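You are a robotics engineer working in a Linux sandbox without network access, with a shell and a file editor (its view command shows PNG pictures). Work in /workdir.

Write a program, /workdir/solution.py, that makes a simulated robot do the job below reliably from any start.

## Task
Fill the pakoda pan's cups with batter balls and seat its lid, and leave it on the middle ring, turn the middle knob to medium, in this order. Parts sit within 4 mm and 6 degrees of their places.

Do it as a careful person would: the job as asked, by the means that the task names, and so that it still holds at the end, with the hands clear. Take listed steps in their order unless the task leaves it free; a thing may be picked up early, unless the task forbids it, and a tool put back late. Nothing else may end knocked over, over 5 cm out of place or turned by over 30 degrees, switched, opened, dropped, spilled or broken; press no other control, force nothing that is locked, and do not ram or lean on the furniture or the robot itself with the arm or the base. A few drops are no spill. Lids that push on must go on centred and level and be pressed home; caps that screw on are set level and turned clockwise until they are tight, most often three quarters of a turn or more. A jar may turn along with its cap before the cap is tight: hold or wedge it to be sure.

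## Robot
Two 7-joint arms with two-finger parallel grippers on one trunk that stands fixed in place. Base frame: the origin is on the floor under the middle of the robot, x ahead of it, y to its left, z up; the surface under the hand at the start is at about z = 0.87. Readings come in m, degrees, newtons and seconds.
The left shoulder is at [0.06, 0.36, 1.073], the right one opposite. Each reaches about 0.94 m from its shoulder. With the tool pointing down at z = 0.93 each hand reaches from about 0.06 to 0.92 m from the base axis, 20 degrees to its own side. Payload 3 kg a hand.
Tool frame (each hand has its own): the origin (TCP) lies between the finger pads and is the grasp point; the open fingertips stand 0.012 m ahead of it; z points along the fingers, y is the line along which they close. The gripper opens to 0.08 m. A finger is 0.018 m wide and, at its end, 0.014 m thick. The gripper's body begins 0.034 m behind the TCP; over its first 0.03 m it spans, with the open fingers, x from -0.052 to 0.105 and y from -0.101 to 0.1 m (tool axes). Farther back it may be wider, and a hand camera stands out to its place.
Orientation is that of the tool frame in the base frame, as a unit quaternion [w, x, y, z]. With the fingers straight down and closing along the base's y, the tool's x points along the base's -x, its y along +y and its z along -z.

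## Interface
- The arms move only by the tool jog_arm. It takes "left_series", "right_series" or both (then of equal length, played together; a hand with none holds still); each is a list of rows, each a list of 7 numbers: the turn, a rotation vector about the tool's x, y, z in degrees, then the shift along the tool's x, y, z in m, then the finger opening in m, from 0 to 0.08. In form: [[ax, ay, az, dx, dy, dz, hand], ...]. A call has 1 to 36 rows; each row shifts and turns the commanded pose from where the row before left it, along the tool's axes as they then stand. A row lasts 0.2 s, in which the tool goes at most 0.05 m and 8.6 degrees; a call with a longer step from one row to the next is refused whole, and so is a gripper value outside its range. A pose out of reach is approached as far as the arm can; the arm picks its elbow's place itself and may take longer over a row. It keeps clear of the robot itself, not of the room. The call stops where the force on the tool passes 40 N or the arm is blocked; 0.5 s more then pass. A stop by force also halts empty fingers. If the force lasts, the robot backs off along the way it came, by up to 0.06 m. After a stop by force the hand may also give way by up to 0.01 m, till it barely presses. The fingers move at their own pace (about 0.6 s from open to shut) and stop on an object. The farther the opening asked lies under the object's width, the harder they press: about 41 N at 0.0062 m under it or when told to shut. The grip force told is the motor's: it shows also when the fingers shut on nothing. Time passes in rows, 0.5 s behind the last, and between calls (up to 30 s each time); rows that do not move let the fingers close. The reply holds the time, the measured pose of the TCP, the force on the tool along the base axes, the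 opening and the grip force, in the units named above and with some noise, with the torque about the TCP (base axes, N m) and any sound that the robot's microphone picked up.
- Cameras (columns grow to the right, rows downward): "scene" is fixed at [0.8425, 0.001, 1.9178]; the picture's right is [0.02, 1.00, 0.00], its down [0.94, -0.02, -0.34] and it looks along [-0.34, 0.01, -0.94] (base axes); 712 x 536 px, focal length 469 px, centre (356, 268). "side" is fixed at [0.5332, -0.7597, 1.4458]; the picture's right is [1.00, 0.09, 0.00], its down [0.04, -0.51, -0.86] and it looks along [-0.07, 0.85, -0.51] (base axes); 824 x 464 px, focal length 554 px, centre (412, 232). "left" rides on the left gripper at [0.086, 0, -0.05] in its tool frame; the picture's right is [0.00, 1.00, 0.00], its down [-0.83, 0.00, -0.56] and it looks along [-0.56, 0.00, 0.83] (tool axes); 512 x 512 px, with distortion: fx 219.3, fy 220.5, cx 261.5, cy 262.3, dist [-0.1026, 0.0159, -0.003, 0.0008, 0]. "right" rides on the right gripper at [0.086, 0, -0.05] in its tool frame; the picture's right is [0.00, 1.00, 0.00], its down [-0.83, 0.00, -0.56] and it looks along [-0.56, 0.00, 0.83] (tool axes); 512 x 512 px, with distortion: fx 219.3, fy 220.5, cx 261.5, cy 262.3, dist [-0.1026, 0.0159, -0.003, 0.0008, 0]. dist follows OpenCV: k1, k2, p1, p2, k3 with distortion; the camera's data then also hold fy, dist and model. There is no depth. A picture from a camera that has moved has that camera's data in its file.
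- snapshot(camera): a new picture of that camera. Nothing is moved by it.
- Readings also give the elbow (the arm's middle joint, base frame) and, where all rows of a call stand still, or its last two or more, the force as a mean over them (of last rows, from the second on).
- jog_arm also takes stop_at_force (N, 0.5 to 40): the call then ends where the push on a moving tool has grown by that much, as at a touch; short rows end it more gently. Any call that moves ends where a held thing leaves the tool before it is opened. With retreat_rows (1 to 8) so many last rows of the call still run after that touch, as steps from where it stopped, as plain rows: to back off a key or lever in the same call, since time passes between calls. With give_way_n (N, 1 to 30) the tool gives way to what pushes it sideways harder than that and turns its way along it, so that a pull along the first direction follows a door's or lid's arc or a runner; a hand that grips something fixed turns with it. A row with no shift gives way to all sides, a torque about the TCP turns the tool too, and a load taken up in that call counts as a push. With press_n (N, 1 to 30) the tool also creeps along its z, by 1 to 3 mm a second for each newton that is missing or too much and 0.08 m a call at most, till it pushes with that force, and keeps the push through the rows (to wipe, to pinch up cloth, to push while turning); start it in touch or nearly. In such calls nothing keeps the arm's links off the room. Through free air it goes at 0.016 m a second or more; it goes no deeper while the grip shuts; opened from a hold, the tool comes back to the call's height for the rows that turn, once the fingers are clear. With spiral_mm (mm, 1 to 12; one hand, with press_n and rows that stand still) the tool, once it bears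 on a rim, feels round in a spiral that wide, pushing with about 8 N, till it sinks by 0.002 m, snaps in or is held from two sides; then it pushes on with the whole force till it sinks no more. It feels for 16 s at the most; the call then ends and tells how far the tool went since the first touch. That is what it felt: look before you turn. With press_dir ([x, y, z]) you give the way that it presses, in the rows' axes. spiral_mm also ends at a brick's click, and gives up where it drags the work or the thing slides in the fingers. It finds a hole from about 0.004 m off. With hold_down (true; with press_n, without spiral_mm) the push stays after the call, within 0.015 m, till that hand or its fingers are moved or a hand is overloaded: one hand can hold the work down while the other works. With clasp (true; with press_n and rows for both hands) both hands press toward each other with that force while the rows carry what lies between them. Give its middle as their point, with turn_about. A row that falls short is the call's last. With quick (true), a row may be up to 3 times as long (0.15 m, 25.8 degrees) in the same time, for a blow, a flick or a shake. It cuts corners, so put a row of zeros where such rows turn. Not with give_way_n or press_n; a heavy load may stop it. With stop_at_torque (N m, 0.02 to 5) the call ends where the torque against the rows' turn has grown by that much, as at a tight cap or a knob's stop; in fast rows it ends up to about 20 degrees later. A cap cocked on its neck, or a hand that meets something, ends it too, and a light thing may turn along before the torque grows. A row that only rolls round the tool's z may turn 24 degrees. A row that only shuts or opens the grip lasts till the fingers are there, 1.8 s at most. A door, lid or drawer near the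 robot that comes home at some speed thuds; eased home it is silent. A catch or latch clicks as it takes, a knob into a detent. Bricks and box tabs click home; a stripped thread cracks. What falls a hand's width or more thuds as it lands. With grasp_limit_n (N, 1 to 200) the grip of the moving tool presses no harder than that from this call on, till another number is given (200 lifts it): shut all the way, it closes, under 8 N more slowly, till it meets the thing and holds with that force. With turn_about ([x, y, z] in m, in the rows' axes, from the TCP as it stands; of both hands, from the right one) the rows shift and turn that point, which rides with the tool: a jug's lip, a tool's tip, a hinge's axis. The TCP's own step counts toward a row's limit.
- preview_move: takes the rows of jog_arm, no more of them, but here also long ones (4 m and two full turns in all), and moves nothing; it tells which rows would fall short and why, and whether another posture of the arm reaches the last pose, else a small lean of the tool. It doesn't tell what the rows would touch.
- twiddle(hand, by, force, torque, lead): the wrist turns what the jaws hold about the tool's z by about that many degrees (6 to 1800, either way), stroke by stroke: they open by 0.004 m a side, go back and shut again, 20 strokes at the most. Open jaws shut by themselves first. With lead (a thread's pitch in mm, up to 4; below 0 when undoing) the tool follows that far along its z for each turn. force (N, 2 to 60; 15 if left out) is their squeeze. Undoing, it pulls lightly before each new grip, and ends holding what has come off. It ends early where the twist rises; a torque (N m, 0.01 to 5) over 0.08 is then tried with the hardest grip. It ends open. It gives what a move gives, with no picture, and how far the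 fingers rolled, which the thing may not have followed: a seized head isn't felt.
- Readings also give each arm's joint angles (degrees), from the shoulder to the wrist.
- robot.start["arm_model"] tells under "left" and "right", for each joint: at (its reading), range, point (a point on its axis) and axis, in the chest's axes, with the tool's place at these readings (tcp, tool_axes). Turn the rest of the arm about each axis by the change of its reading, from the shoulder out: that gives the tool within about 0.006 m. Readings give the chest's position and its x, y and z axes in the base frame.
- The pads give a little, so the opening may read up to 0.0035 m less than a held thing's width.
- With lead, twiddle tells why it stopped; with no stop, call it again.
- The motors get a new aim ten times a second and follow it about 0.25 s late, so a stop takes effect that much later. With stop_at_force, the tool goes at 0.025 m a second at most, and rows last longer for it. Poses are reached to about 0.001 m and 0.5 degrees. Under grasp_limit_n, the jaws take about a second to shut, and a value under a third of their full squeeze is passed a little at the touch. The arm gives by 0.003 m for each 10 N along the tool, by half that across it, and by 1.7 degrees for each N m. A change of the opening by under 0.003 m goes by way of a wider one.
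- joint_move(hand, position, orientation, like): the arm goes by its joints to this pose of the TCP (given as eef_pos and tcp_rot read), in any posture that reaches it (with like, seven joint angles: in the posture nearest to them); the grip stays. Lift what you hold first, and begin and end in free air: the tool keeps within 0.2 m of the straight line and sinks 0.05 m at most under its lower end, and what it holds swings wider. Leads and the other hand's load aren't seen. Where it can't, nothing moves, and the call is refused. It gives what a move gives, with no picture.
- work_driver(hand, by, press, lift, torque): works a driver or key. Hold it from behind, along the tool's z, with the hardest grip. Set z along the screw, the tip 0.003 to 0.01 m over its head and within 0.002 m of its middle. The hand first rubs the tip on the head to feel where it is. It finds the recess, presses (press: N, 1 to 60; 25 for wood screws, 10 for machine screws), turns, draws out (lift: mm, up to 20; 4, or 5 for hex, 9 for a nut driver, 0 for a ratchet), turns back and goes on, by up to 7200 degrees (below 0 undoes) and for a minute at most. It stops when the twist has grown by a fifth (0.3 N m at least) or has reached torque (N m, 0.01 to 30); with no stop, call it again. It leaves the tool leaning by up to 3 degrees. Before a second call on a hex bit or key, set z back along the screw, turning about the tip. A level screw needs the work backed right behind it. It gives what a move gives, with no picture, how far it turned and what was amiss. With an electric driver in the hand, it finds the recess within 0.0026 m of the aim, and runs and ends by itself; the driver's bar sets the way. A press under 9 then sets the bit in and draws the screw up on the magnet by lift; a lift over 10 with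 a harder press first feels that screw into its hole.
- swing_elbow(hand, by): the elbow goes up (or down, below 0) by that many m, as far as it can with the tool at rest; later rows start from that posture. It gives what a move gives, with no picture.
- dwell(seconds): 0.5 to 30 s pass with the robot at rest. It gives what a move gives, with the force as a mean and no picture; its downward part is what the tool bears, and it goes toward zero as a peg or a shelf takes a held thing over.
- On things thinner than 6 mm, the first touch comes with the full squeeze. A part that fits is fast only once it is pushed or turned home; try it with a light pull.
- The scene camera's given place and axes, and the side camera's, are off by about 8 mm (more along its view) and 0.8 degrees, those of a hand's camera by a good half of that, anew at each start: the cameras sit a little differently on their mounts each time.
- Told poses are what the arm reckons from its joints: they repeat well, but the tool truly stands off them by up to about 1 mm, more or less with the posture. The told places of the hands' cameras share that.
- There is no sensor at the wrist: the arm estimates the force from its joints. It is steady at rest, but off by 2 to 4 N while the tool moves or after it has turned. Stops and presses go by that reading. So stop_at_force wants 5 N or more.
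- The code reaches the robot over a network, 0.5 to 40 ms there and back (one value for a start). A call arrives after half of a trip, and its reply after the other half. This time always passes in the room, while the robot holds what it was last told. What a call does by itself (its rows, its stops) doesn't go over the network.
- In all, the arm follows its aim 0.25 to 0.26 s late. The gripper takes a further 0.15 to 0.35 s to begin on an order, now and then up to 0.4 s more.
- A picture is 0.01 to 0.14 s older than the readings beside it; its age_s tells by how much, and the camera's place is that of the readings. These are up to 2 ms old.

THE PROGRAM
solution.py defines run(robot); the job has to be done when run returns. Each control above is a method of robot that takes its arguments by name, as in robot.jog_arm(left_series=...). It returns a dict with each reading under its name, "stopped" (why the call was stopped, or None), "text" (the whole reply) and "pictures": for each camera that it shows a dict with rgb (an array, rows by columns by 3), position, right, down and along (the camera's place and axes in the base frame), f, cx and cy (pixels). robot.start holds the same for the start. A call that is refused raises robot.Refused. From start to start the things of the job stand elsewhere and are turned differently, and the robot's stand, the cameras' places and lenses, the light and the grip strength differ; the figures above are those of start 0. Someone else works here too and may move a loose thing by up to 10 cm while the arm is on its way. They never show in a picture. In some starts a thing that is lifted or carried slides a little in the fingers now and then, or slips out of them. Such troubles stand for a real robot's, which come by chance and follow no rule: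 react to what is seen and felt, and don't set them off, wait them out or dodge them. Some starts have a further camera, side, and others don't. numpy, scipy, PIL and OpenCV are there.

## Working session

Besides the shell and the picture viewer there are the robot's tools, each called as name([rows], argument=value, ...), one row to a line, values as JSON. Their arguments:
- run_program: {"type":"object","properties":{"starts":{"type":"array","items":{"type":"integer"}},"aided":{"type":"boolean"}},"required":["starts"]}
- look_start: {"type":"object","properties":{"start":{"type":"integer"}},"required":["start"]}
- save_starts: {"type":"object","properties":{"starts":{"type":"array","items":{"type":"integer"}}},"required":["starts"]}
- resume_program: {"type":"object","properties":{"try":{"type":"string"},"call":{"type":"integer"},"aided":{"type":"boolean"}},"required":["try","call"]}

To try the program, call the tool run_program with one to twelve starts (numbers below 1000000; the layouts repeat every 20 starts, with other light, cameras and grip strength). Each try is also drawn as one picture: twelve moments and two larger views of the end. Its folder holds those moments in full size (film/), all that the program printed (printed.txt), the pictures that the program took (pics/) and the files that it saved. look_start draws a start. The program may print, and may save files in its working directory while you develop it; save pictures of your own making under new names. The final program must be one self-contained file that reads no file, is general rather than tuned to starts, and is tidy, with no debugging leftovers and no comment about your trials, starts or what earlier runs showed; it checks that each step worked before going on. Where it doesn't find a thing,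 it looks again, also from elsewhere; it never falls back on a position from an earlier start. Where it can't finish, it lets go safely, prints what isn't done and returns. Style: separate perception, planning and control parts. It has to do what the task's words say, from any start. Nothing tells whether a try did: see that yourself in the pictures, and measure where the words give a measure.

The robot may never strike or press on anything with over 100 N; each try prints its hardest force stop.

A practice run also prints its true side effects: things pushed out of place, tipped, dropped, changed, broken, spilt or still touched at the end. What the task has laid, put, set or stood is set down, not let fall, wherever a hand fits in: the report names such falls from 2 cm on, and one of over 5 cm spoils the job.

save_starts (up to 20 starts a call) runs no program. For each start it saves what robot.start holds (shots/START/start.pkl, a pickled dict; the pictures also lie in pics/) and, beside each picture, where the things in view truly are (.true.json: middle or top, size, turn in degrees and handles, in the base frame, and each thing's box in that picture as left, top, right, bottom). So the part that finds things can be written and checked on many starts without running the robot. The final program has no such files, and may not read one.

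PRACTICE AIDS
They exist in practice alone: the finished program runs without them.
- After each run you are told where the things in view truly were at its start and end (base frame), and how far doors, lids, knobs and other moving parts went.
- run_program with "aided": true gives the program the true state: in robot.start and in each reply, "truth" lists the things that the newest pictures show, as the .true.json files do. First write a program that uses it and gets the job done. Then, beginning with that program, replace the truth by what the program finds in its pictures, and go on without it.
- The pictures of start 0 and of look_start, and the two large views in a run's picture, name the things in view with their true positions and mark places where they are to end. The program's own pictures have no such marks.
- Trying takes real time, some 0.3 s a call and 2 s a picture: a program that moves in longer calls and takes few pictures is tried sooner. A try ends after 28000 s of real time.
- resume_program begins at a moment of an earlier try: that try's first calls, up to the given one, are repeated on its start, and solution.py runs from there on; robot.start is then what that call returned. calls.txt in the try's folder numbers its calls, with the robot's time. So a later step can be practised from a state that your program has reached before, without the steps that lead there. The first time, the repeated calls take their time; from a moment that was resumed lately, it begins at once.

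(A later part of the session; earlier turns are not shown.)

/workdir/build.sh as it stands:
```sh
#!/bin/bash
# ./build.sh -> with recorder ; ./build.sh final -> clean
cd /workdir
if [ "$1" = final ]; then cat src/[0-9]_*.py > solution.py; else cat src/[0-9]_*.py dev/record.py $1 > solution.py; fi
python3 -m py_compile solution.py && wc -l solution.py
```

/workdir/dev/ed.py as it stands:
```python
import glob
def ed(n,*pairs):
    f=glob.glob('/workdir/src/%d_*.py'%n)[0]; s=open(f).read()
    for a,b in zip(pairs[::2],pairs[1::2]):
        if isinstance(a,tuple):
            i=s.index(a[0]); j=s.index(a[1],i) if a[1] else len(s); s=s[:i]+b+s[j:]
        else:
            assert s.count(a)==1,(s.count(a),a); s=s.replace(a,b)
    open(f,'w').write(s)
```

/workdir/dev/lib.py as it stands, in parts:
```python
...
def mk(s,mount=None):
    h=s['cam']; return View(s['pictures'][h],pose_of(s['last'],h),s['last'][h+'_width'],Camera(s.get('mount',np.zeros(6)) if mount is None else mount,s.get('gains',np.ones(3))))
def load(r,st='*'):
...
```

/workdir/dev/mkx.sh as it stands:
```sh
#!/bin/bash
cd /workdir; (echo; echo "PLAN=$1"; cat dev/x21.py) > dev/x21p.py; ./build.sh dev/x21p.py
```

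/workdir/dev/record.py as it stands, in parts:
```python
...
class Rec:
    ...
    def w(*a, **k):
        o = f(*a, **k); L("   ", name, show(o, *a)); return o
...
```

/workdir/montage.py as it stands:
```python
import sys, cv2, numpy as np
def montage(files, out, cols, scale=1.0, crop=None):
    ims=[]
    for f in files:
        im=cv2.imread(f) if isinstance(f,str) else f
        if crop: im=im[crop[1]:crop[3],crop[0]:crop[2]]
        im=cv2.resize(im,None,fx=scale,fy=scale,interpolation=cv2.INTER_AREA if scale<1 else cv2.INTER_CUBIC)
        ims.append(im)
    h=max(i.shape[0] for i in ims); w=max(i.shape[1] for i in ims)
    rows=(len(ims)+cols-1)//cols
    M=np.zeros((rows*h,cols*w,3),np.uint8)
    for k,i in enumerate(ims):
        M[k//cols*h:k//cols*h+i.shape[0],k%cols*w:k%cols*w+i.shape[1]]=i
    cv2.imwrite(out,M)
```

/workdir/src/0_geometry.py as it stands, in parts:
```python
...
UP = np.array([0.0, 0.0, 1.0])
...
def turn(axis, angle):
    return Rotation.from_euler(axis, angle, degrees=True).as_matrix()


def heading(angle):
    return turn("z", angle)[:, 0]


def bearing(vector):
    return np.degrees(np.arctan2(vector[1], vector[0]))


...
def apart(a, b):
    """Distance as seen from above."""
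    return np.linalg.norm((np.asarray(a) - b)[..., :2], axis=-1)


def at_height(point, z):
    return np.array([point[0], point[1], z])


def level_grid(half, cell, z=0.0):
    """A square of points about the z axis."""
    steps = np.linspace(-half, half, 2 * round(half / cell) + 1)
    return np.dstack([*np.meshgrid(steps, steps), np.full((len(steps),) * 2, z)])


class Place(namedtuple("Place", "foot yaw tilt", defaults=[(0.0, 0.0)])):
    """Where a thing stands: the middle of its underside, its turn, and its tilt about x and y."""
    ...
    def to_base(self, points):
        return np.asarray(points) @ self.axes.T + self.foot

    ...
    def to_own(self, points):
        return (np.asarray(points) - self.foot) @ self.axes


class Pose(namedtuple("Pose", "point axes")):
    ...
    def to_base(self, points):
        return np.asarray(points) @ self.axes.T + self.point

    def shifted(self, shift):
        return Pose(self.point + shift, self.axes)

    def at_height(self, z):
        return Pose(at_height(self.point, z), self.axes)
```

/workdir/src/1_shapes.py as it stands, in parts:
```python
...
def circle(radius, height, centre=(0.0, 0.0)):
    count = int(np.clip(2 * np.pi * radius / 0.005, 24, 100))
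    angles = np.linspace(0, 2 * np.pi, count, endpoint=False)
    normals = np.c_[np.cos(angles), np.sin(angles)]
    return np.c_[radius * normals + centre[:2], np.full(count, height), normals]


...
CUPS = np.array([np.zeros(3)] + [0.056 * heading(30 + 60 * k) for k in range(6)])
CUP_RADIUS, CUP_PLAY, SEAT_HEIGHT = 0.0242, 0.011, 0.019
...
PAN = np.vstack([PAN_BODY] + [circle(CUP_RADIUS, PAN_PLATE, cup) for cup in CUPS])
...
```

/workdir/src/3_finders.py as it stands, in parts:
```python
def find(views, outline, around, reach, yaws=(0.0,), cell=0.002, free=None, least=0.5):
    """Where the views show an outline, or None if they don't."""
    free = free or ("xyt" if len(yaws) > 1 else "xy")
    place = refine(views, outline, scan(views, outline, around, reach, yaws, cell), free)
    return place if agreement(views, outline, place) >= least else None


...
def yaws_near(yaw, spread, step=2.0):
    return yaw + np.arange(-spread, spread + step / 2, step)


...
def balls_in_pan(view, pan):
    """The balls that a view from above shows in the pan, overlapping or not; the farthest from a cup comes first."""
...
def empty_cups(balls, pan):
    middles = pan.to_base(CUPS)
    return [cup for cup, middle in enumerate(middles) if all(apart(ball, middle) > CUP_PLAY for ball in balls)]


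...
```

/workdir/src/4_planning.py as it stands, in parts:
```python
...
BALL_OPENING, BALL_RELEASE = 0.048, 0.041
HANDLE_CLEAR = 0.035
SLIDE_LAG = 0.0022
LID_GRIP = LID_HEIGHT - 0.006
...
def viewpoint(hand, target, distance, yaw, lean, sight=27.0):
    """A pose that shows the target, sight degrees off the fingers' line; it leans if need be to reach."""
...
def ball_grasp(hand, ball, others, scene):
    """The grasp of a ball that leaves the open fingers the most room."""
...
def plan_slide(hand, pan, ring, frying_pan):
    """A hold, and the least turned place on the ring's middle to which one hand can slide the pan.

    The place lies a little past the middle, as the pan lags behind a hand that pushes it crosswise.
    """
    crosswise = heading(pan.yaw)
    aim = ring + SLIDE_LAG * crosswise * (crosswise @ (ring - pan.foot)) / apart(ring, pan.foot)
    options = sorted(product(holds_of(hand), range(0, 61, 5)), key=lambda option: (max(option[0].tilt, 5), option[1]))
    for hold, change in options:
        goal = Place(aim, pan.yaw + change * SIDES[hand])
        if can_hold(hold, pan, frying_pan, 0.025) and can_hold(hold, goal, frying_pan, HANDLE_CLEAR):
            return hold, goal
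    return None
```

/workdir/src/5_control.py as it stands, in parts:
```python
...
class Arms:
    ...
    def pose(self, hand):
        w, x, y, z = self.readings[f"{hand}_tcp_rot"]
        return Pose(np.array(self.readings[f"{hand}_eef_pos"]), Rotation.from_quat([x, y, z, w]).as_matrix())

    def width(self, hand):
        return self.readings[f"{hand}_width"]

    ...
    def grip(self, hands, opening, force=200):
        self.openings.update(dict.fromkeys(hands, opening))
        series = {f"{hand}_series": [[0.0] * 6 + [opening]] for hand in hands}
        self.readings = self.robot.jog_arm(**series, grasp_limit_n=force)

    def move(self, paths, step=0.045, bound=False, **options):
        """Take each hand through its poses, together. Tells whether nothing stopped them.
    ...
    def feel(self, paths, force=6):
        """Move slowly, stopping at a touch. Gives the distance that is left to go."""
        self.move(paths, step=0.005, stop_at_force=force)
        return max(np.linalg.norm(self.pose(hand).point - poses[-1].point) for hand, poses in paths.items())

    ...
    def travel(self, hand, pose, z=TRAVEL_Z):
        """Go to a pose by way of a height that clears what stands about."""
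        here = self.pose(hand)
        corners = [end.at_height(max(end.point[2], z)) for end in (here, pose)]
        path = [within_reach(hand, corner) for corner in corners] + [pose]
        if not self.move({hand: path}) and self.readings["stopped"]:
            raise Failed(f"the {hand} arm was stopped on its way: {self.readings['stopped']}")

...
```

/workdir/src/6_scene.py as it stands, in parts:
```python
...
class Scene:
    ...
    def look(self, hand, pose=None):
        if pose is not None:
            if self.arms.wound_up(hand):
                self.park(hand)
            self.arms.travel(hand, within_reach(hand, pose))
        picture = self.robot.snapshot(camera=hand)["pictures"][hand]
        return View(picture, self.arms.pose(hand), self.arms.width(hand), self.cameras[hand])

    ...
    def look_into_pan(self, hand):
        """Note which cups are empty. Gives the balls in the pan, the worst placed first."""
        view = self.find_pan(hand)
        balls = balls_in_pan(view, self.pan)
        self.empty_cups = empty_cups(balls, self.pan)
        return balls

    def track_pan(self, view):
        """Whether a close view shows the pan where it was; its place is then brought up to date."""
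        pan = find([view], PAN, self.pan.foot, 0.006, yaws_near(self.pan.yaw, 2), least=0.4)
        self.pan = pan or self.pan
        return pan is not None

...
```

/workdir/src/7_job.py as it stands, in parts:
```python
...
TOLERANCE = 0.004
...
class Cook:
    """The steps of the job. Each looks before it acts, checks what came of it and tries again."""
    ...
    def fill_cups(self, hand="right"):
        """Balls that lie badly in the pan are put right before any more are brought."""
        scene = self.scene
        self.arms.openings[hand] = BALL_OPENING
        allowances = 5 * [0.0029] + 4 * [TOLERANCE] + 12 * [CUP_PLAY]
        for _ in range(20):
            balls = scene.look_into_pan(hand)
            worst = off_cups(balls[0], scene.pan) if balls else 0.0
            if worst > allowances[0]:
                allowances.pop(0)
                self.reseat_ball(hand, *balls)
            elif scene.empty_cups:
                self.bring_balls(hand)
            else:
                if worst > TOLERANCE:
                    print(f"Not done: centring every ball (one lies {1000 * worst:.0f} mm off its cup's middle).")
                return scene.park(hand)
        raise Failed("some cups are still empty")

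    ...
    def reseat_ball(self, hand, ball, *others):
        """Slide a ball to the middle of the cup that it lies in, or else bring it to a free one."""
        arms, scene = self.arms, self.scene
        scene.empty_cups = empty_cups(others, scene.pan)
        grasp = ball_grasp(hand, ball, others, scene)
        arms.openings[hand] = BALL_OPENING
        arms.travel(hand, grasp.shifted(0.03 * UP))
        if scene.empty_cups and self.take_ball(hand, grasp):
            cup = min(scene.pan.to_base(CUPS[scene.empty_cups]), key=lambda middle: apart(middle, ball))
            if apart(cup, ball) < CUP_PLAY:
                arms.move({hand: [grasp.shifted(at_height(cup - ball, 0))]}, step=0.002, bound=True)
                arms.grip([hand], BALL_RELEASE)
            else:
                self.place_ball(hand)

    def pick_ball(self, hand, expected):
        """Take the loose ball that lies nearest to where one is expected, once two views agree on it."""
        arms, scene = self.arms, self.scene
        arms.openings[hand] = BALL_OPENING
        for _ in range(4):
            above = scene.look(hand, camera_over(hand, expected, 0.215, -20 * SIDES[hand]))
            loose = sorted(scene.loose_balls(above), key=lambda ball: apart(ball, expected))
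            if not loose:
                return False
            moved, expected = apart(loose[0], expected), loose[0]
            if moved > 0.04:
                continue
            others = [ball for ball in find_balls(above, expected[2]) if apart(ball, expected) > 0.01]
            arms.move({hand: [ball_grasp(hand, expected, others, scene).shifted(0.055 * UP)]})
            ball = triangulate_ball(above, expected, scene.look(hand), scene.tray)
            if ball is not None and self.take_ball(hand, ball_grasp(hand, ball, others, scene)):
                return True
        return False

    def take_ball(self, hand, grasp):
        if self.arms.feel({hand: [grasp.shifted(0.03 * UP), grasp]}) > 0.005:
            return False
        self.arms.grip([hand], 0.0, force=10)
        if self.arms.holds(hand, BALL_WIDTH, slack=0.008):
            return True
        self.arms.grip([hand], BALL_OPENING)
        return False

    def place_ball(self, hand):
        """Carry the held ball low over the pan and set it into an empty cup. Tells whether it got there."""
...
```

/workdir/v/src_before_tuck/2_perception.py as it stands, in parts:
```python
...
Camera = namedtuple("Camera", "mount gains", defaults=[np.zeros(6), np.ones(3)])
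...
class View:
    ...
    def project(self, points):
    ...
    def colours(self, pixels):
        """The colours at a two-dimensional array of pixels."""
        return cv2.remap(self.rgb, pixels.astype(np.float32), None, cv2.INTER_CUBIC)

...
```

```bash
cd /workdir; cat > dev/x23.py <<'E'

def _run(robot):
    c=Cook(robot); a=c.arms; sc=c.scene; h='right'
    sc.cameras[h]=Camera(np.array([-0.001471755, -0.002265, 0.008210374, 0.001585335, -0.004331244, 0.004686168]),np.array([0.963,1,1.002]))
    sc.tray=Place(np.array([0.4065,0.0152,0.8699]),-1.7); sc.pan=Place(np.array([0.4066,0.014,0.8739]),-1.5)
    rng=np.random.default_rng(0); out=[]
    for dist in (0.23,0.18,0.15):
        v=sc.look(h,viewpoint(h,sc.pan.foot,dist,20,-25)); sc.track_pan(v); bs=balls_in_pan(v,sc.pan)
        print(dist,sc.pan.foot,' '.join('%5.1f,%4.1f'%tuple(1000*(min(bs,key=lambda b:apart(b,k))-k)[:2]) for k in sc.pan.to_base(CUPS)))
    bs=sc.look_into_pan(h)
    for force,dz in ((10,0),(4,0),(2,0),(4,-.0015),(2,-.0015)):
      E=[];W=[]
      for rep in range(2):
        plan=[]
        for k in sc.pan.to_base(CUPS):
            b=min(bs,key=lambda b:apart(b,k)); others=[o for o in bs if o is not b]
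            goal=k+(0.0035*heading(rng.uniform(0,360)) if rep==0 else 0)
            g=ball_grasp(h,b,others,sc).shifted(dz*UP); a.openings[h]=BALL_OPENING
            a.travel(h,g.shifted(0.025*UP),z=0.94); a.feel({h:[g]}); a.grip([h],0.0,force=force)
            a.move({h:[g.shifted(at_height(goal-b,0))]},step=0.002,bound=True); W.append([1000*a.width(h),1000*(a.pose(h).point[2]-g.point[2]),a.readings['right_force'][2]]); a.grip([h],BALL_RELEASE)
            plan.append((sc.pan.to_own(goal),goal-b,g))
        bs=sc.look_into_pan(h)
        for goal,sh,g in plan:
            goal=sc.pan.to_base(goal); b=min(bs,key=lambda b:apart(b,goal)); E.append(1000*np.r_[(at_height(sh,0)@g.axes)[:2],(at_height(b-goal,0)@g.axes)[:2],(b-goal)[:2]])
      E=np.array(E); out.append(E)
      print(force,dz,'w,rise,Fz',np.mean(W,0).round(1),'base mean',E[:,4:].mean(0).round(1),'tool rms',np.sqrt((E[:,2:4]**2).mean(0)).round(1),'slope',[np.polyfit(E[:,i],E[:,2+i],1)[0].round(2) for i in (0,1)],'back',apart(E[7:,4:],0).round(1),'tilts',[t['tilt'] for t in _rec.truth if t['name']=='batter ball'])
    pickle.dump(out,open('E.pkl','wb'))
E
./build.sh dev/x23.py
```

```text
1538 solution.py
```

resume_program(try="022_start105", call=116, aided=true)

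```text
start 105: the program ran to its end; ended at 1033 s after 378 calls; force stops 0; side effects: none; picture: runs/024_start105/film.png
truly, at the start (base frame, m): middle ring top [0.844, 0.004, 0.916], turned -90.0 degrees; pakoda pan middle [0.406, 0.013, 0.888], turned -91.0 degrees; batter ball middle [0.365, -0.171, 0.888], turned -91.0 degrees; batter ball middle [0.489, -0.16, 0.888], turned 168.0 degrees; batter ball middle [0.47, -0.388, 0.884], turned 164.0 degrees; batter ball middle [0.4, -0.237, 0.888], turned 68.0 degrees; batter ball middle [0.317, -0.391, 0.884], turned -3.0 degrees; batter ball middle [0.489, -0.316, 0.888], turned -144.0 degrees; batter ball middle [0.411, -0.378, 0.884], turned 116.0 degrees; glass lid middle [0.412, 0.268, 0.904], turned -91.0 degrees; middle knob middle [0.588, -0.206, 0.904], turned to 0.0 degrees (shut 0.0, open 160.0); front left knob middle [0.588, -0.05, 0.904], turned to 160.0 degrees (shut 0.0, open 160.0); back right knob middle [0.588, -0.284, 0.904], turned to 0.0 degrees (shut 0.0, open 160.0); long steel tray middle [0.406, 0.013, 0.876], turned -91.0 degrees; front right knob middle [0.588, -0.362, 0.904], turned to 0.0 degrees (shut 0.0, open 160.0); pakoda middle [0.698, 0.198, 0.933], turned 43.0 degrees
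truly, at the end (base frame, m): middle ring top [0.844, 0.004, 0.916], turned -90.0 degrees; pakoda pan middle [0.411, 0.019, 0.888], turned -93.0 degrees; batter ball middle [0.411, 0.019, 0.893], turned -89.0 degrees; batter ball middle [0.46, 0.046, 0.893], turned -162.0 degrees; batter ball middle [0.407, -0.035, 0.893], turned 176.0 degrees; batter ball middle [0.414, 0.074, 0.893], turned 130.0 degrees; batter ball middle [0.455, -0.012, 0.893], turned -113.0 degrees; batter ball middle [0.365, 0.05, 0.893], turned -179.0 degrees; batter ball middle [0.362, -0.005, 0.893], turned 19.0 degrees; glass lid middle [0.413, 0.268, 0.904], turned -91.0 degrees; middle knob middle [0.588, -0.206, 0.904], turned to 0.0 degrees (shut 0.0, open 160.0); long steel tray middle [0.406, 0.013, 0.876], turned -91.0 degrees; front left knob middle [0.588, -0.05, 0.904], turned to 160.0 degrees (shut 0.0, open 160.0); back left knob middle [0.588, -0.128, 0.904], turned to 0.0 degrees (shut 0.0, open 160.0); pakoda middle [0.698, 0.198, 0.933], turned 43.0 degrees; pakoda middle [0.688, 0.244, 0.933], turned 82.0 degrees
truly, parts that move: middle knob turns from 0 (shut) to 160 (open) degrees: 0 at the start, 0 to 0 on the way, 0 at the end; front left knob turns from 0 (shut) to 160 (open) degrees: 160 at the start, 160 to 160 on the way, 160 at the end; back right knob turns from 0 (shut) to 160 (open) degrees: 0 at the start, 0 to 0 on the way, 0 at the end; front right knob turns from 0 (shut) to 160 (open) degrees: 0 at the start, 0 to 0 on the way, 0 at the end; back left knob turns from 0 (shut) to 160 (open) degrees: 0 at the start, 0 to 0 on the way, 0 at the end
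0.23 [0.4064 0.0143 0.8739]  -1.4, 0.9   0.6, 1.6   0.1, 1.8  -1.1, 2.0  -2.0, 1.2   0.6, 0.3   0.4, 2.1
0.18 [0.4064 0.0144 0.8739]  -1.2, 0.6   0.8, 1.2   0.3, 1.8  -1.0, 1.6  -2.2, 1.4   1.0, 0.0   0.4, 1.9
0.15 [0.4065 0.0144 0.8739]  -1.1, 0.7   0.8, 0.9   0.1, 2.0  -1.2, 1.7  -2.2, 1.3   0.9, 0.1   0.5, 1.9
10 0 w,rise,Fz [26.3  1.8  3.8] base mean [-0.6  1.2] tool rms [1.1 1.8] slope [np.float64(-0.62), np.float64(-0.37)] back [1.9 3.6 0.7 1.6 1.8 1.3 1.1] tilts [0, 0, 0, 0, 0, 0, 0]
4 0 w,rise,Fz [26.9  1.4  2.7] base mean [-0.7  1.3] tool rms [1.7 1.5] slope [np.float64(-0.64), np.float64(-0.4)] back [0.6 3.2 0.9 0.2 1.4 0.7 1.3] tilts [0, 0, 0, 0, 0, 0, 0]
2 0 w,rise,Fz [27.8  1.   2.6] base mean [-0.4  0.7] tool rms [1.3 1.3] slope [np.float64(-0.58), np.float64(-0.36)] back [0.6 0.9 0.7 1.5 0.9 0.4 1.1] tilts [0, 0, 0, 0, 0, 0, 0]
4 -0.0015 w,rise,Fz [29.2  1.1  2.1] base mean [-0.   0.9] tool rms [1.2 1.3] slope [np.float64(-0.74), np.float64(-0.33)] back [0.6 1.3 0.3 1.3 1.8 0.7 1.3] tilts [0, 0, 0, 0, 0, 0, 0]
2 -0.0015 w,rise,Fz [29.2  1.2  2.4] base mean [-0.1  1. ] tool rms [1.7 1.4] slope [np.float64(-0.52), np.float64(-0.39)] back [0.6 1.7 1.3 0.8 1.7 0.7 2.1] tilts [0, 0, 0, 0, 0, 0, 0]
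calls 378 pictures 14 t 1033.3
```

```bash
cd /workdir; python3 - <<'E'
import pickle,numpy as np
np.set_printoptions(precision=1,suppress=True,linewidth=170)
O=pickle.load(open('runs/024_start105/E.pkl','rb'))
for E,n in zip(O,('10','4','2','4low','2low')):
    for part,nm in ((E[:7],'out'),(E[7:],'in ')):
        L=np.hypot(*part[:,:2].T); u=part[:,:2]/L[:,None]
        print(n,nm,' '.join('%.1f>%.1f(%d)'%(l,l+e,np.degrees(np.arctan2(abs(x[1]),abs(x[0])))) for l,e,x in zip(L,(part[:,2:4]*u).sum(1),u)))
E
grep -v PIC runs/024_start105/log.txt | grep -v '^ ' | sed -n '160,174p' | cut -c1-120
```

```text
10 out 3.6>2.3(44) 2.4>1.7(89) 3.1>1.0(75) 4.8>1.4(16) 5.5>2.6(81) 3.1>1.4(49) 5.2>2.8(85)
10 in  2.4>4.1(66) 2.7>-0.7(76) 1.5>1.6(53) 1.7>0.2(71) 0.6>1.9(66) 2.2>1.0(87) 1.3>0.7(11)
4 out 5.4>2.6(13) 4.3>1.5(43) 4.1>1.9(63) 5.0>1.9(43) 5.0>1.9(43) 3.3>0.3(21) 4.2>2.3(28)
4 in  0.7>0.2(41) 2.2>-0.8(65) 1.2>2.0(60) 0.5>0.3(4) 0.7>-0.1(22) 1.4>1.7(83) 2.7>1.5(84)
2 out 3.0>0.4(64) 3.2>0.0(18) 4.4>2.1(40) 3.6>1.1(47) 2.1>1.6(76) 3.8>2.2(56) 2.8>0.7(20)
2 in  1.2>1.4(14) 3.0>2.3(84) 1.3>1.4(25) 1.3>1.0(5) 3.3>2.5(80) 1.9>1.6(54) 2.8>1.7(88)
4low out 3.3>2.2(49) 3.6>0.1(46) 2.9>0.7(24) 4.9>2.1(85) 2.8>2.1(57) 3.7>1.7(89) 3.4>0.9(9)
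4low in  2.4>3.0(64) 0.6>-0.4(49) 1.5>1.1(52) 0.7>1.9(80) 3.0>1.3(85) 1.6>1.8(74) 2.2>0.9(75)
2low out 2.9>1.2(44) 4.2>0.9(46) 3.3>1.0(13) 3.4>3.0(16) 4.2>0.5(1) 4.0>1.5(0) 4.7>2.0(50)
2low in  2.1>2.5(75) 0.6>-0.4(45) 1.5>0.3(47) 3.6>4.4(22) 3.2>1.5(88) 1.3>2.0(44) 0.9>-1.1(17)
168 574.8 _run/feel right 7 [0.4119, 0.0717, 0.909] F [-1.6, -0.5, 0.2] w 0.0483 0.1
169 578.0 _run/grip right 1 [0.4121, 0.0717, 0.9095] F [-1.1, -0.2, 0.7] w 0.0277 3.3
170 579.5 _run right 5 [0.4139, 0.0691, 0.9096] F [-4.4, 1.5, 4.1] w 0.0277 4.1
171 581.0 _run/grip right 1 [0.4141, 0.0679, 0.9086] F [-1.6, 0.2, 0.7] w 0.0407 0.1
172 585.9 _run/travel right 22 [0.3627, 0.0463, 0.934] F [1.9, 1.7, -0.4] w 0.0479 0.1
173 588.0 _run/feel right 8 [0.3626, 0.0451, 0.9089] F [0.8, -0.3, 0.2] w 0.0479 0.1
174 591.7 _run/grip right 1 [0.3624, 0.0454, 0.9104] F [0.2, -0.8, 2.3] w 0.0262 3.3
175 593.0 _run right 4 [0.3605, 0.0445, 0.9104] F [3.6, -0.4, 2.7] w 0.0262 3.8
176 594.1 _run/grip right 1 [0.3596, 0.0443, 0.9084] F [1.7, 0.0, -0.5] w 0.0414 0.1
177 597.5 _run/travel right 14 [0.3585, -0.0092, 0.9347] F [-1.4, -0.8, 0.4] w 0.0483 0.1
178 599.6 _run/feel right 8 [0.3594, -0.009, 0.9088] F [-0.6, -0.9, 0.1] w 0.0483 0.1
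179 602.1 _run/grip right 1 [0.3595, -0.009, 0.9097] F [0.0, -0.7, 2.0] w 0.027 2.2
180 603.4 _run right 4 [0.3589, -0.0076, 0.9095] F [1.3, -3.9, 2.4] w 0.0274 2.1
181 604.9 _run/grip right 1 [0.3589, -0.0077, 0.9098] F [1.1, -0.8, -0.5] w 0.041 0.0
182 607.8 _run/travel right 12 [0.4061, -0.0405, 0.9333] F [-1.4, -2.1, 0.3] w 0.0479 0.1
```

```bash
cd /workdir/dev; cat > t47.py <<'E'
from lib import *
R=pickle.load(open('inpan.pkl','rb')); W=[]; seen=set()
for d,s,tp,B in R:
    tp=Place(*tp); v=mk(s)
    pan=find([v],PAN,tp.foot,0.006,yaws_near(tp.yaw,4),least=0.5); bs=balls_in_pan(v,pan)
    for b in B:
        c=np.array(b['centre']); key=(d,tuple(c))
        if key in seen: continue
        seen.add(key); c=c+turn('z',b['yaw'])@[-.0003,.00105,0]+pan.foot-tp.foot; m=min(bs,key=lambda x:apart(x,c))
        g=level_grid(.035,.0003); im=v.colours(v.project(m+g)).clip(0,255).astype(np.uint8)[...,::-1].copy()
        cv2.circle(im,(117,117),57,(0,255,0),1); cv2.circle(im,tuple((117+(c-m)[:2]/.0003).astype(int)),2,(0,0,255),-1)
        W.append((1000*apart(m,c),d,b['tilt'],b['centre'][2],im))
W.sort(key=lambda w:-w[0]); print([w[:4] for w in W[:5]]); cv2.imwrite('../v/worst.png',np.hstack([w[4] for w in W[:5]]))
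E
python3 t47.py
```

```text
[(np.float64(3.873153296812827), '017_start1', 119, 0.893), (np.float64(3.4637391650121985), '015_start13', 119, 0.893), (np.float64(2.932391702243313), '017_start9', 0, 0.893), (np.float64(2.8542247074458937), '020_start11', 100, 0.895), (np.float64(2.7327839750183416), '018_start11', 0, 0.893)]
```

View /workdir/v/worst.png

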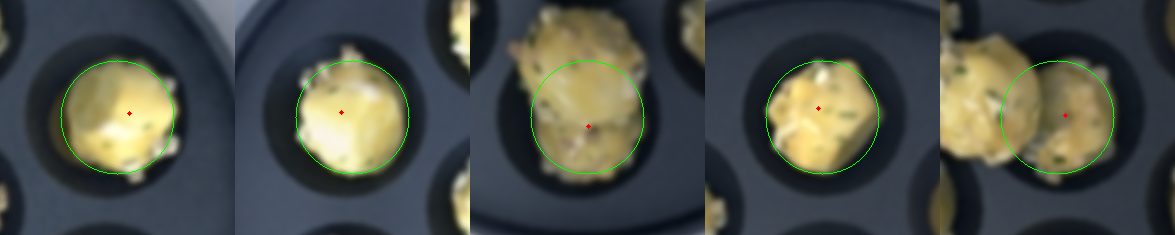

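```bash
cd /workdir; for d in runs/01[0-5]* runs/02[23]* runs/020*; do n=$(grep -c 'held thing left' $d/log.txt 2>/dev/null); [ "$n" != 0 ] && echo "$d $(grep -B1 'held thing left' $d/log.txt | grep -v '^--' | grep -v '^       ' | awk '/!!/{print $3, $8; next}{print $6,$7,$8}' | sed 's/fill_cups.*place_ball/ball/' | tr '\n' ' ')"; done; ls -d runs/01[0-5]* runs/02[23]* | wc -l; head -2 dev/x21p.py | cut -c1-900; cd dev; python3 - <<'E'
from ed import ed
ed(7,'5 * [0.0029] + 4 * [TOLERANCE] + 12 * [CUP_PLAY]','4 * [0.0026] + 2 * [0.0032] + 3 * [TOLERANCE] + 12 * [CUP_PLAY]',
('''        scene.empty_cups = empty_cups(others, scene.pan)
''','    def pick_ball'),'''        scene.empty_cups = empty_cups(others, scene.pan)
        if not scene.empty_cups:
            return
        cup = min(scene.pan.to_base(CUPS[scene.empty_cups]), key=lambda middle: apart(middle, ball))
        grasp = ball_grasp(hand, ball, others, scene)
        arms.openings[hand] = BALL_OPENING
        arms.travel(hand, grasp.shifted(0.03 * UP))
        if apart(cup, ball) > CUP_PLAY:
            if self.take_ball(hand, grasp):
                self.place_ball(hand)
        elif self.take_ball(hand, grasp, force=3):
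            shift = (apart(cup, ball) + BALL_LAG) * heading(bearing(cup - ball))
            arms.move({hand: [grasp.shifted(shift)]}, step=0.002, bound=True)
            arms.grip([hand], BALL_RELEASE)

''','def take_ball(self, hand, grasp):','def take_ball(self, hand, grasp, force=10):','self.arms.grip([hand], 0.0, force=10)','self.arms.grip([hand], 0.0, force)')
ed(4,'SLIDE_LAG = 0.0022','BALL_LAG, PAN_LAG = 0.0012, 0.0022','ring + SLIDE_LAG','ring + PAN_LAG')
E
```

```text
runs/011_start6 [0.3781, -0.1399, 0.9414] ball 8 
runs/013_start6 [0.4624, -0.1072, 0.9413] ball 7 [0.4515, -0.1713, 0.9399] ball 9 [0.4503, -0.1671, 0.9412] ball 7 
runs/015_start13 [0.3903, -0.0279, 0.9406] ball/carry 7 [0.4454, 0.1031, 0.941] ball/carry 10 
runs/015_start2 [0.3969, -0.129, 0.9406] ball/carry 7 
runs/022_start110 move_pan/carry_pan/lead_pan 11 
runs/023_start200 [0.385, -0.0504, 0.9409] ball/carry 8 
runs/020_start10 move_pan/carry_pan/lead_pan the 
runs/020_start11 [0.3426, 0.1307, 0.9399] ball/carry the 
runs/020_start14 [0.4723, -0.1924, 0.9394] ball/carry 12 [0.406, 0.1264, 0.9762] seat_lid/put_lid/carry 9 
runs/020_start15 [0.3328, -0.0099, 0.9408] ball/carry 8 
runs/020_start8 [0.3251, 0.1098, 0.9415] ball/carry 8 move_pan/carry_pan/lead_pan the 
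runs/020_start9 move_pan/carry_pan/lead_pan the 
50

PLAN={1:[('off',2,(.006,0)),('off',7,(0,-.006))],7:[('off',1,(0,.006)),('off',4,(-.005,.004))],11:[('place_ball/carry',6,'r',.85)],14:[('noswing',0)],9:[('carry_pan/lead_pan',1,'r',.75)],8:[('carry_pan/lead_pan',1,'lr',.3)],10:[('carry_pan/lead_pan',2,'lr',.6)],15:[]}
```

```bash
cd /workdir; cat dev/x21.py | head -50; dev/mkx.sh "{1:[('off',2,(.006,0)),('off',7,(0,-.006)),('carry_pan/lead_pan',2,'lr',.8)],7:[('off',1,(0,.006)),('off',4,(-.005,.004)),('carry_pan/lead_pan',1,'r',.9)],5:[('off',3,(0,.005)),('carry_pan/lead_pan',1,'l',.8)],10:[('carry_pan/lead_pan',2,'lr',.6)]}"
```

```text
# self-made faults, chosen by layout
_LAY={0:(.389,.096),1:(.461,.067),3:(.457,.115),4:(.451,.056),5:(.406,.013),7:(.414,-.003),8:(.359,.198),9:(.356,.014),10:(.404,.113),11:(.343,.08),12:(.449,.058),14:(.408,-.039),15:(.363,.145),16:(.364,.159),17:(.399,.12),19:(.458,.121)}
# (tag end, nth call, hands, share of rows)
_PLAN=PLAN
_run0=_run
def _run(robot):
    p=[t for t in robot.truth if t['name']=='pakoda pan'][0]['centre']
    lay=min(_LAY,key=lambda k:apart(p[:2],_LAY[k])); plan=list(_PLAN[lay]); seen={}
    jog=robot.r.jog_arm
    class R:
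        snapshot=robot.r.snapshot; swing_elbow=robot.r.swing_elbow; joint_move=robot.r.joint_move
        @staticmethod
        def jog_arm(**k):
            tag=_who(); seen[tag]=seen.get(tag,0)+1
            for f in plan:
                if tag.endswith(f[0]+'/jog_arm') and seen[tag]==f[1]:
                    plan.remove(f); L('FAULT',f)
                    for h in SIDES:
                        if h+'_series' in k:
                            rows=[list(r) for r in k[h+'_series']]; n=int(f[3]*(len(rows)-2)); rows=(rows+[[0.]*7 for _ in range(6)])[:n+5]
                            if h[0] in f[2]:
                                for r in rows[n:n+3]: r[6]=min(.08,robot.last[h+'_width']+.016)
                            k[h+'_series']=rows[:36]
                    o=dict(jog(**k)); o['stopped']='self-made (%s hand): the held thing left the tool'%{'l':'left','r':'right'}[f[2][0]]; return o
            return jog(**k)
    robot.r=R
    def lie(cls,name,nth,shift,yaw):
        f=getattr(cls,name); c=[0]
        def w(self,*a,**k):
            c[0]+=1
            if c[0]==nth: L('FAULT',name); self.scene.pan=Place(self.scene.pan.foot+[*shift,0],self.scene.pan.yaw+yaw)
            return f(self,*a,**k)
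        setattr(cls,name,w)
    for f in plan:
        if f[0]=='lie': lie(Cook,*f[1:])
    if ('noswing',0) in plan: Arms.raise_elbow=lambda *a:None
    global ball_release
    br=ball_release; cnt=[0]
    def ball_release(*a):
        cnt[0]+=1; o=br(*a)
        for f in plan:
            if f[:2]==('off',cnt[0]): L('FAULT',f); o=o.shifted([*f[2],0])
        return o
    _run0(robot)
1561 solution.py
```

run_program(starts=[1,7,5,10], aided=true)

```text
start 1: the program ran to its end; ended at 387 s after 188 calls; force stops 0; side effects: none; picture: runs/025_start1/film.png
truly, at the start (base frame, m): middle ring top [0.894, 0.054, 0.916], turned -90.0 degrees; pakoda pan middle [0.461, 0.067, 0.888], turned -90.0 degrees; batter ball middle [0.426, -0.119, 0.888], turned -90.0 degrees; batter ball middle [0.352, -0.331, 0.884], turned -125.0 degrees; batter ball middle [0.53, -0.272, 0.888], turned 5.0 degrees; batter ball middle [0.411, -0.257, 0.888], turned -88.0 degrees; batter ball middle [0.456, -0.34, 0.884], turned 28.0 degrees; batter ball middle [0.552, -0.127, 0.888], turned 130.0 degrees; batter ball middle [0.464, -0.198, 0.888], turned -74.0 degrees; glass lid middle [0.459, 0.322, 0.904], turned -90.0 degrees; middle knob middle [0.638, -0.156, 0.904], turned to 0.0 degrees (shut 0.0, open 160.0); pakoda middle [0.748, 0.248, 0.933], turned 43.0 degrees; pakoda middle [0.738, 0.294, 0.933], turned 82.0 degrees; frying pan middle [0.754, 0.224, 0.948], turned -114.0 degrees; pakoda middle [0.784, 0.276, 0.932], turned 129.0 degrees; front right knob middle [0.638, -0.312, 0.904], turned to 0.0 degrees (shut 0.0, open 160.0)
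truly, at the end (base frame, m): middle ring top [0.894, 0.054, 0.916], turned -90.0 degrees; pakoda pan middle [0.892, 0.054, 0.93], turned -112.0 degrees; batter ball middle [0.892, 0.055, 0.935], turned -102.0 degrees; batter ball middle [0.929, 0.012, 0.935], turned 111.0 degrees; batter ball middle [0.836, 0.046, 0.935], turned -78.0 degrees; batter ball middle [0.857, 0.102, 0.935], turned 157.0 degrees; batter ball middle [0.874, 0.0, 0.935], turned 26.0 degrees; batter ball middle [0.948, 0.064, 0.935], turned 136.0 degrees; batter ball middle [0.911, 0.105, 0.935], turned -22.0 degrees; glass lid middle [0.892, 0.055, 0.967], turned -104.0 degrees; middle knob middle [0.638, -0.156, 0.904], turned to 130.9 degrees (shut 0.0, open 160.0); paper towel middle [0.465, -0.57, 0.87], its own corners [[0.358, -0.489, 0.871], [0.384, -0.677, 0.87], [0.572, -0.651, 0.87], [0.546, -0.463, 0.87]], 100% lying open; front right knob middle [0.638, -0.312, 0.904], turned to 0.0 degrees (shut 0.0, open 160.0)
truly, parts that move: middle knob turns from 0 (shut) to 160 (open) degrees: 0 at the start, 0 to 130.9 on the way, 130.9 at the end; front right knob turns from 0 (shut) to 160 (open) degrees: 0 at the start, 0 to 0 on the way, 0 at the end; front left knob turns from 0 (shut) to 160 (open) degrees: 160 at the start, 160 to 160 on the way, 160 at the end; back left knob turns from 0 (shut) to 160 (open) degrees: 0 at the start, 0 to 0 on the way, 0 at the end; back right knob turns from 0 (shut) to 160 (open) degrees: 0 at the start, 0 to 0 on the way, 0 at the end; top pan drawer slides from 0 (shut) to 475 (open) mm: 0 at the start, 0 to 0 on the way, 0 at the end
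calls 188 pictures 54 t 387.2
  !! 159 move_pan/carry_pan/lead_pan {'stopped': 'self-made (left hand): the held thing left the tool'}

start 7: the program ran to its end; ended at 441 s after 221 calls; force stops 1, the hardest at 40 N; side effects: none; picture: runs/025_start7/film.png
truly, at the start (base frame, m): middle ring top [0.844, -0.046, 0.916], turned -90.0 degrees; pakoda pan middle [0.414, -0.003, 0.888], turned -89.0 degrees; batter ball middle [0.381, -0.188, 0.888], turned -89.0 degrees; batter ball middle [0.505, -0.166, 0.888], turned 157.0 degrees; batter ball middle [0.327, -0.426, 0.884], turned -171.0 degrees; batter ball middle [0.324, -0.194, 0.888], turned -14.0 degrees; batter ball middle [0.515, -0.274, 0.888], turned 43.0 degrees; batter ball middle [0.374, -0.347, 0.888], turned 135.0 degrees; batter ball middle [0.461, -0.432, 0.884], turned -113.0 degrees; glass lid middle [0.409, 0.252, 0.904], turned -89.0 degrees; middle knob middle [0.588, -0.256, 0.904], turned to 0.0 degrees (shut 0.0, open 160.0); front right knob middle [0.588, -0.412, 0.904], turned to 0.0 degrees (shut 0.0, open 160.0); back right knob middle [0.588, -0.334, 0.904], turned to 0.0 degrees (shut 0.0, open 160.0); pakoda middle [0.698, 0.148, 0.933], turned 43.0 degrees; frying pan middle [0.704, 0.124, 0.948], turned -114.0 degrees; pakoda middle [0.688, 0.194, 0.933], turned 82.0 degrees
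truly, at the end (base frame, m): middle ring top [0.844, -0.046, 0.916], turned -90.0 degrees; pakoda pan middle [0.536, -0.209, 0.918], turned -84.0 degrees; batter ball middle [0.528, -0.212, 0.922], turned -81.0 degrees; batter ball middle [0.572, -0.173, 0.936], turned -145.0 degrees; batter ball middle [0.583, -0.227, 0.941], turned 134.0 degrees; batter ball middle [0.526, -0.155, 0.919], turned 88.0 degrees; batter ball middle [0.484, -0.187, 0.904], turned 22.0 degrees; batter ball middle [0.49, -0.243, 0.907], turned 87.0 degrees; batter ball middle [0.539, -0.27, 0.926], turned -44.0 degrees; glass lid middle [0.447, -0.191, 0.933], turned -132.0 degrees; middle knob middle [0.588, -0.256, 0.904], turned to 12.9 degrees (shut 0.0, open 160.0); front right knob middle [0.588, -0.412, 0.904], turned to 0.0 degrees (shut 0.0, open 160.0); paper towel middle [0.415, -0.67, 0.87], its own corners [[0.308, -0.589, 0.871], [0.334, -0.777, 0.87], [0.522, -0.751, 0.87], [0.496, -0.563, 0.87]], 100% lying open; back right knob middle [0.588, -0.334, 0.904], turned to 4.2 degrees (shut 0.0, open 160.0); batter bowl middle [0.68, 0.655, 0.911], turned -90.0 degrees; large steel plate middle [0.69, -0.65, 0.882], turned -90.0 degrees
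truly, parts that move: middle knob turns from 0 (shut) to 160 (open) degrees: 0 at the start, 0 to 34.4 on the way, 12.9 at the end; front right knob turns from 0 (shut) to 160 (open) degrees: 0 at the start, 0 to 0 on the way, 0 at the end; back right knob turns from 0 (shut) to 160 (open) degrees: 0 at the start, 0 to 4.2 on the way, 4.2 at the end; front left knob turns from 0 (shut) to 160 (open) degrees: 160 at the start, 160 to 160 on the way, 160 at the end; back left knob turns from 0 (shut) to 160 (open) degrees: 0 at the start, 0 to 0 on the way, -0 at the end; top pan drawer slides from 0 (shut) to 475 (open) mm: 0 at the start, 0 to 0 on the way, 0 at the end
Not done: setting the pan on the middle ring, turning the middle knob to medium, seeing that the pan still stands on the ring (the pan is nowhere to be seen).
calls 221 pictures 65 t 441.1
  !! 141 seat_lid/put_lid/set_down/feel {'stopped': "stopped in row 6 (left hand): the force on the tool changed by as much as was
  !! 157 move_pan/carry_pan/take_handles/feel {'stopped': 'stopped in row 18 (left hand): the force on the tool passed its limit a
  !! 158 move_pan/park/travel {'stops so far': '1, the hardest at 40 N'}
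  !! 159 move_pan/find_pan/travel {'stops so far': '1, the hardest at 40 N'}

start 5: the program ran to its end; ended at 461 s after 222 calls; force stops 0; side effects: none; picture: runs/025_start5/film.png
truly, at the start (base frame, m): middle ring top [0.844, 0.004, 0.916], turned -90.0 degrees; pakoda pan middle [0.406, 0.013, 0.888], turned -91.0 degrees; batter ball middle [0.365, -0.171, 0.888], turned -91.0 degrees; batter ball middle [0.489, -0.16, 0.888], turned 168.0 degrees; batter ball middle [0.47, -0.388, 0.884], turned 164.0 degrees; batter ball middle [0.4, -0.237, 0.888], turned 68.0 degrees; batter ball middle [0.317, -0.391, 0.884], turned -3.0 degrees; batter ball middle [0.489, -0.316, 0.888], turned -144.0 degrees; batter ball middle [0.411, -0.378, 0.884], turned 116.0 degrees; glass lid middle [0.412, 0.268, 0.904], turned -91.0 degrees; middle knob middle [0.588, -0.206, 0.904], turned to 0.0 degrees (shut 0.0, open 160.0); pakoda middle [0.698, 0.198, 0.933], turned 43.0 degrees; frying pan middle [0.704, 0.174, 0.948], turned -114.0 degrees; pakoda middle [0.688, 0.244, 0.933], turned 82.0 degrees; pakoda middle [0.734, 0.226, 0.932], turned 129.0 degrees; front left knob middle [0.588, -0.05, 0.904], turned to 160.0 degrees (shut 0.0, open 160.0)
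truly, at the end (base frame, m): middle ring top [0.844, 0.004, 0.916], turned -90.0 degrees; pakoda pan middle [0.843, 0.005, 0.93], turned -89.0 degrees; batter ball middle [0.84, 0.005, 0.935], turned -86.0 degrees; batter ball middle [0.889, 0.037, 0.935], turned -163.0 degrees; batter ball middle [0.842, -0.05, 0.935], turned 179.0 degrees; batter ball middle [0.843, 0.065, 0.935], turned 134.0 degrees; batter ball middle [0.89, -0.021, 0.935], turned -118.0 degrees; batter ball middle [0.793, 0.036, 0.935], turned 166.0 degrees; batter ball middle [0.794, -0.023, 0.935], turned 34.0 degrees; glass lid middle [0.842, 0.006, 0.967], turned -89.0 degrees; middle knob middle [0.588, -0.206, 0.904], turned to 130.1 degrees (shut 0.0, open 160.0); paper towel middle [0.415, -0.62, 0.87], its own corners [[0.308, -0.539, 0.871], [0.334, -0.727, 0.87], [0.522, -0.701, 0.87], [0.496, -0.513, 0.87]], 100% lying open; front right knob middle [0.588, -0.362, 0.904], turned to 0.0 degrees (shut 0.0, open 160.0); back right knob middle [0.588, -0.284, 0.904], turned to 0.0 degrees (shut 0.0, open 160.0); large steel plate middle [0.69, -0.6, 0.882], turned -90.0 degrees; batter bowl middle [0.68, 0.705, 0.911], turned -90.0 degrees
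truly, parts that move: middle knob turns from 0 (shut) to 160 (open) degrees: 0 at the start, 0 to 130.1 on the way, 130.1 at the end; front left knob turns from 0 (shut) to 160 (open) degrees: 160 at the start, 160 to 160 on the way, 160 at the end; front right knob turns from 0 (shut) to 160 (open) degrees: 0 at the start, 0 to 0 on the way, 0 at the end; back left knob turns from 0 (shut) to 160 (open) degrees: 0 at the start, 0 to 0 on the way, 0 at the end; back right knob turns from 0 (shut) to 160 (open) degrees: 0 at the start, 0 to 0 on the way, 0 at the end
calls 222 pictures 55 t 461.4
  !! 148 seat_lid/put_lid/set_down/feel {'stopped': "stopped in row 6 (left hand): the force on the tool changed by as much as was
  !! 167 move_pan/carry_pan/lead_pan {'stopped': 'self-made (left hand): the held thing left the tool'}
  !! 171 move_pan/carry_pan/regain_handle/feel {'stopped': "stopped in row 10 (left hand): the force on the tool changed by as muc

start 10: the program ran to its end; ended at 365 s after 181 calls; force stops 0; side effects: none; picture: runs/025_start10/film.png
truly, at the start (base frame, m): middle ring top [0.844, 0.104, 0.916], turned -90.0 degrees; pakoda pan middle [0.404, 0.113, 0.888], turned -88.0 degrees; batter ball middle [0.374, -0.074, 0.888], turned -88.0 degrees; batter ball middle [0.48, -0.199, 0.888], turned 145.0 degrees; batter ball middle [0.343, -0.14, 0.888], turned 18.0 degrees; batter ball middle [0.475, -0.117, 0.888], turned -69.0 degrees; batter ball middle [0.356, -0.29, 0.884], turned -69.0 degrees; batter ball middle [0.487, -0.282, 0.884], turned -62.0 degrees; batter ball middle [0.504, -0.061, 0.888], turned -96.0 degrees; glass lid middle [0.394, 0.367, 0.904], turned -88.0 degrees; middle knob middle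 [0.588, -0.106, 0.904], turned to 0.0 degrees (shut 0.0, open 160.0); front right knob middle [0.588, -0.262, 0.904], turned to 0.0 degrees (shut 0.0, open 160.0); back right knob middle [0.588, -0.184, 0.904], turned to 0.0 degrees (shut 0.0, open 160.0); front left knob middle [0.588, 0.05, 0.904], turned to 160.0 degrees (shut 0.0, open 160.0); long steel tray middle [0.404, 0.113, 0.876], turned -88.0 degrees; pakoda middle [0.698, 0.298, 0.933], turned 43.0 degrees
truly, at the end (base frame, m): middle ring top [0.844, 0.104, 0.916], turned -90.0 degrees; pakoda pan middle [0.844, 0.104, 0.93], turned -93.0 degrees; batter ball middle [0.843, 0.103, 0.935], turned -81.0 degrees; batter ball middle [0.794, 0.08, 0.935], turned 170.0 degrees; batter ball middle [0.795, 0.134, 0.935], turned -36.0 degrees; batter ball middle [0.845, 0.16, 0.935], turned -2.0 degrees; batter ball middle [0.892, 0.072, 0.935], turned 177.0 degrees; batter ball middle [0.839, 0.045, 0.935], turned -61.0 degrees; batter ball middle [0.891, 0.127, 0.935], turned -70.0 degrees; glass lid middle [0.843, 0.103, 0.967], turned -93.0 degrees; middle knob middle [0.588, -0.106, 0.904], turned to 128.8 degrees (shut 0.0, open 160.0); paper towel middle [0.415, -0.52, 0.87], its own corners [[0.308, -0.439, 0.871], [0.334, -0.627, 0.87], [0.522, -0.601, 0.87], [0.496, -0.413, 0.87]], 100% lying open; front right knob middle [0.588, -0.262, 0.904], turned to 0.0 degrees (shut 0.0, open 160.0); large steel plate middle [0.69, -0.5, 0.882], turned -90.0 degrees; pakoda middle [0.712, 0.386, 0.932], turned -27.0 degrees; pakoda middle [0.688, 0.344, 0.933], turned 82.0 degrees
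truly, parts that move: middle knob turns from 0 (shut) to 160 (open) degrees: 0 at the start, 0 to 129 on the way, 128.8 at the end; front right knob turns from 0 (shut) to 160 (open) degrees: 0 at the start, 0 to 0 on the way, 0 at the end; back right knob turns from 0 (shut) to 160 (open) degrees: 0 at the start, 0 to 0 on the way, 0 at the end; front left knob turns from 0 (shut) to 160 (open) degrees: 160 at the start, 160 to 160 on the way, 160 at the end; back left knob turns from 0 (shut) to 160 (open) degrees: 0 at the start, 0 to 0 on the way, 0 at the end
calls 181 pictures 53 t 365.1
  !! 152 move_pan/carry_pan/lead_pan {'stopped': 'self-made (left hand): the held thing left the tool'}
```

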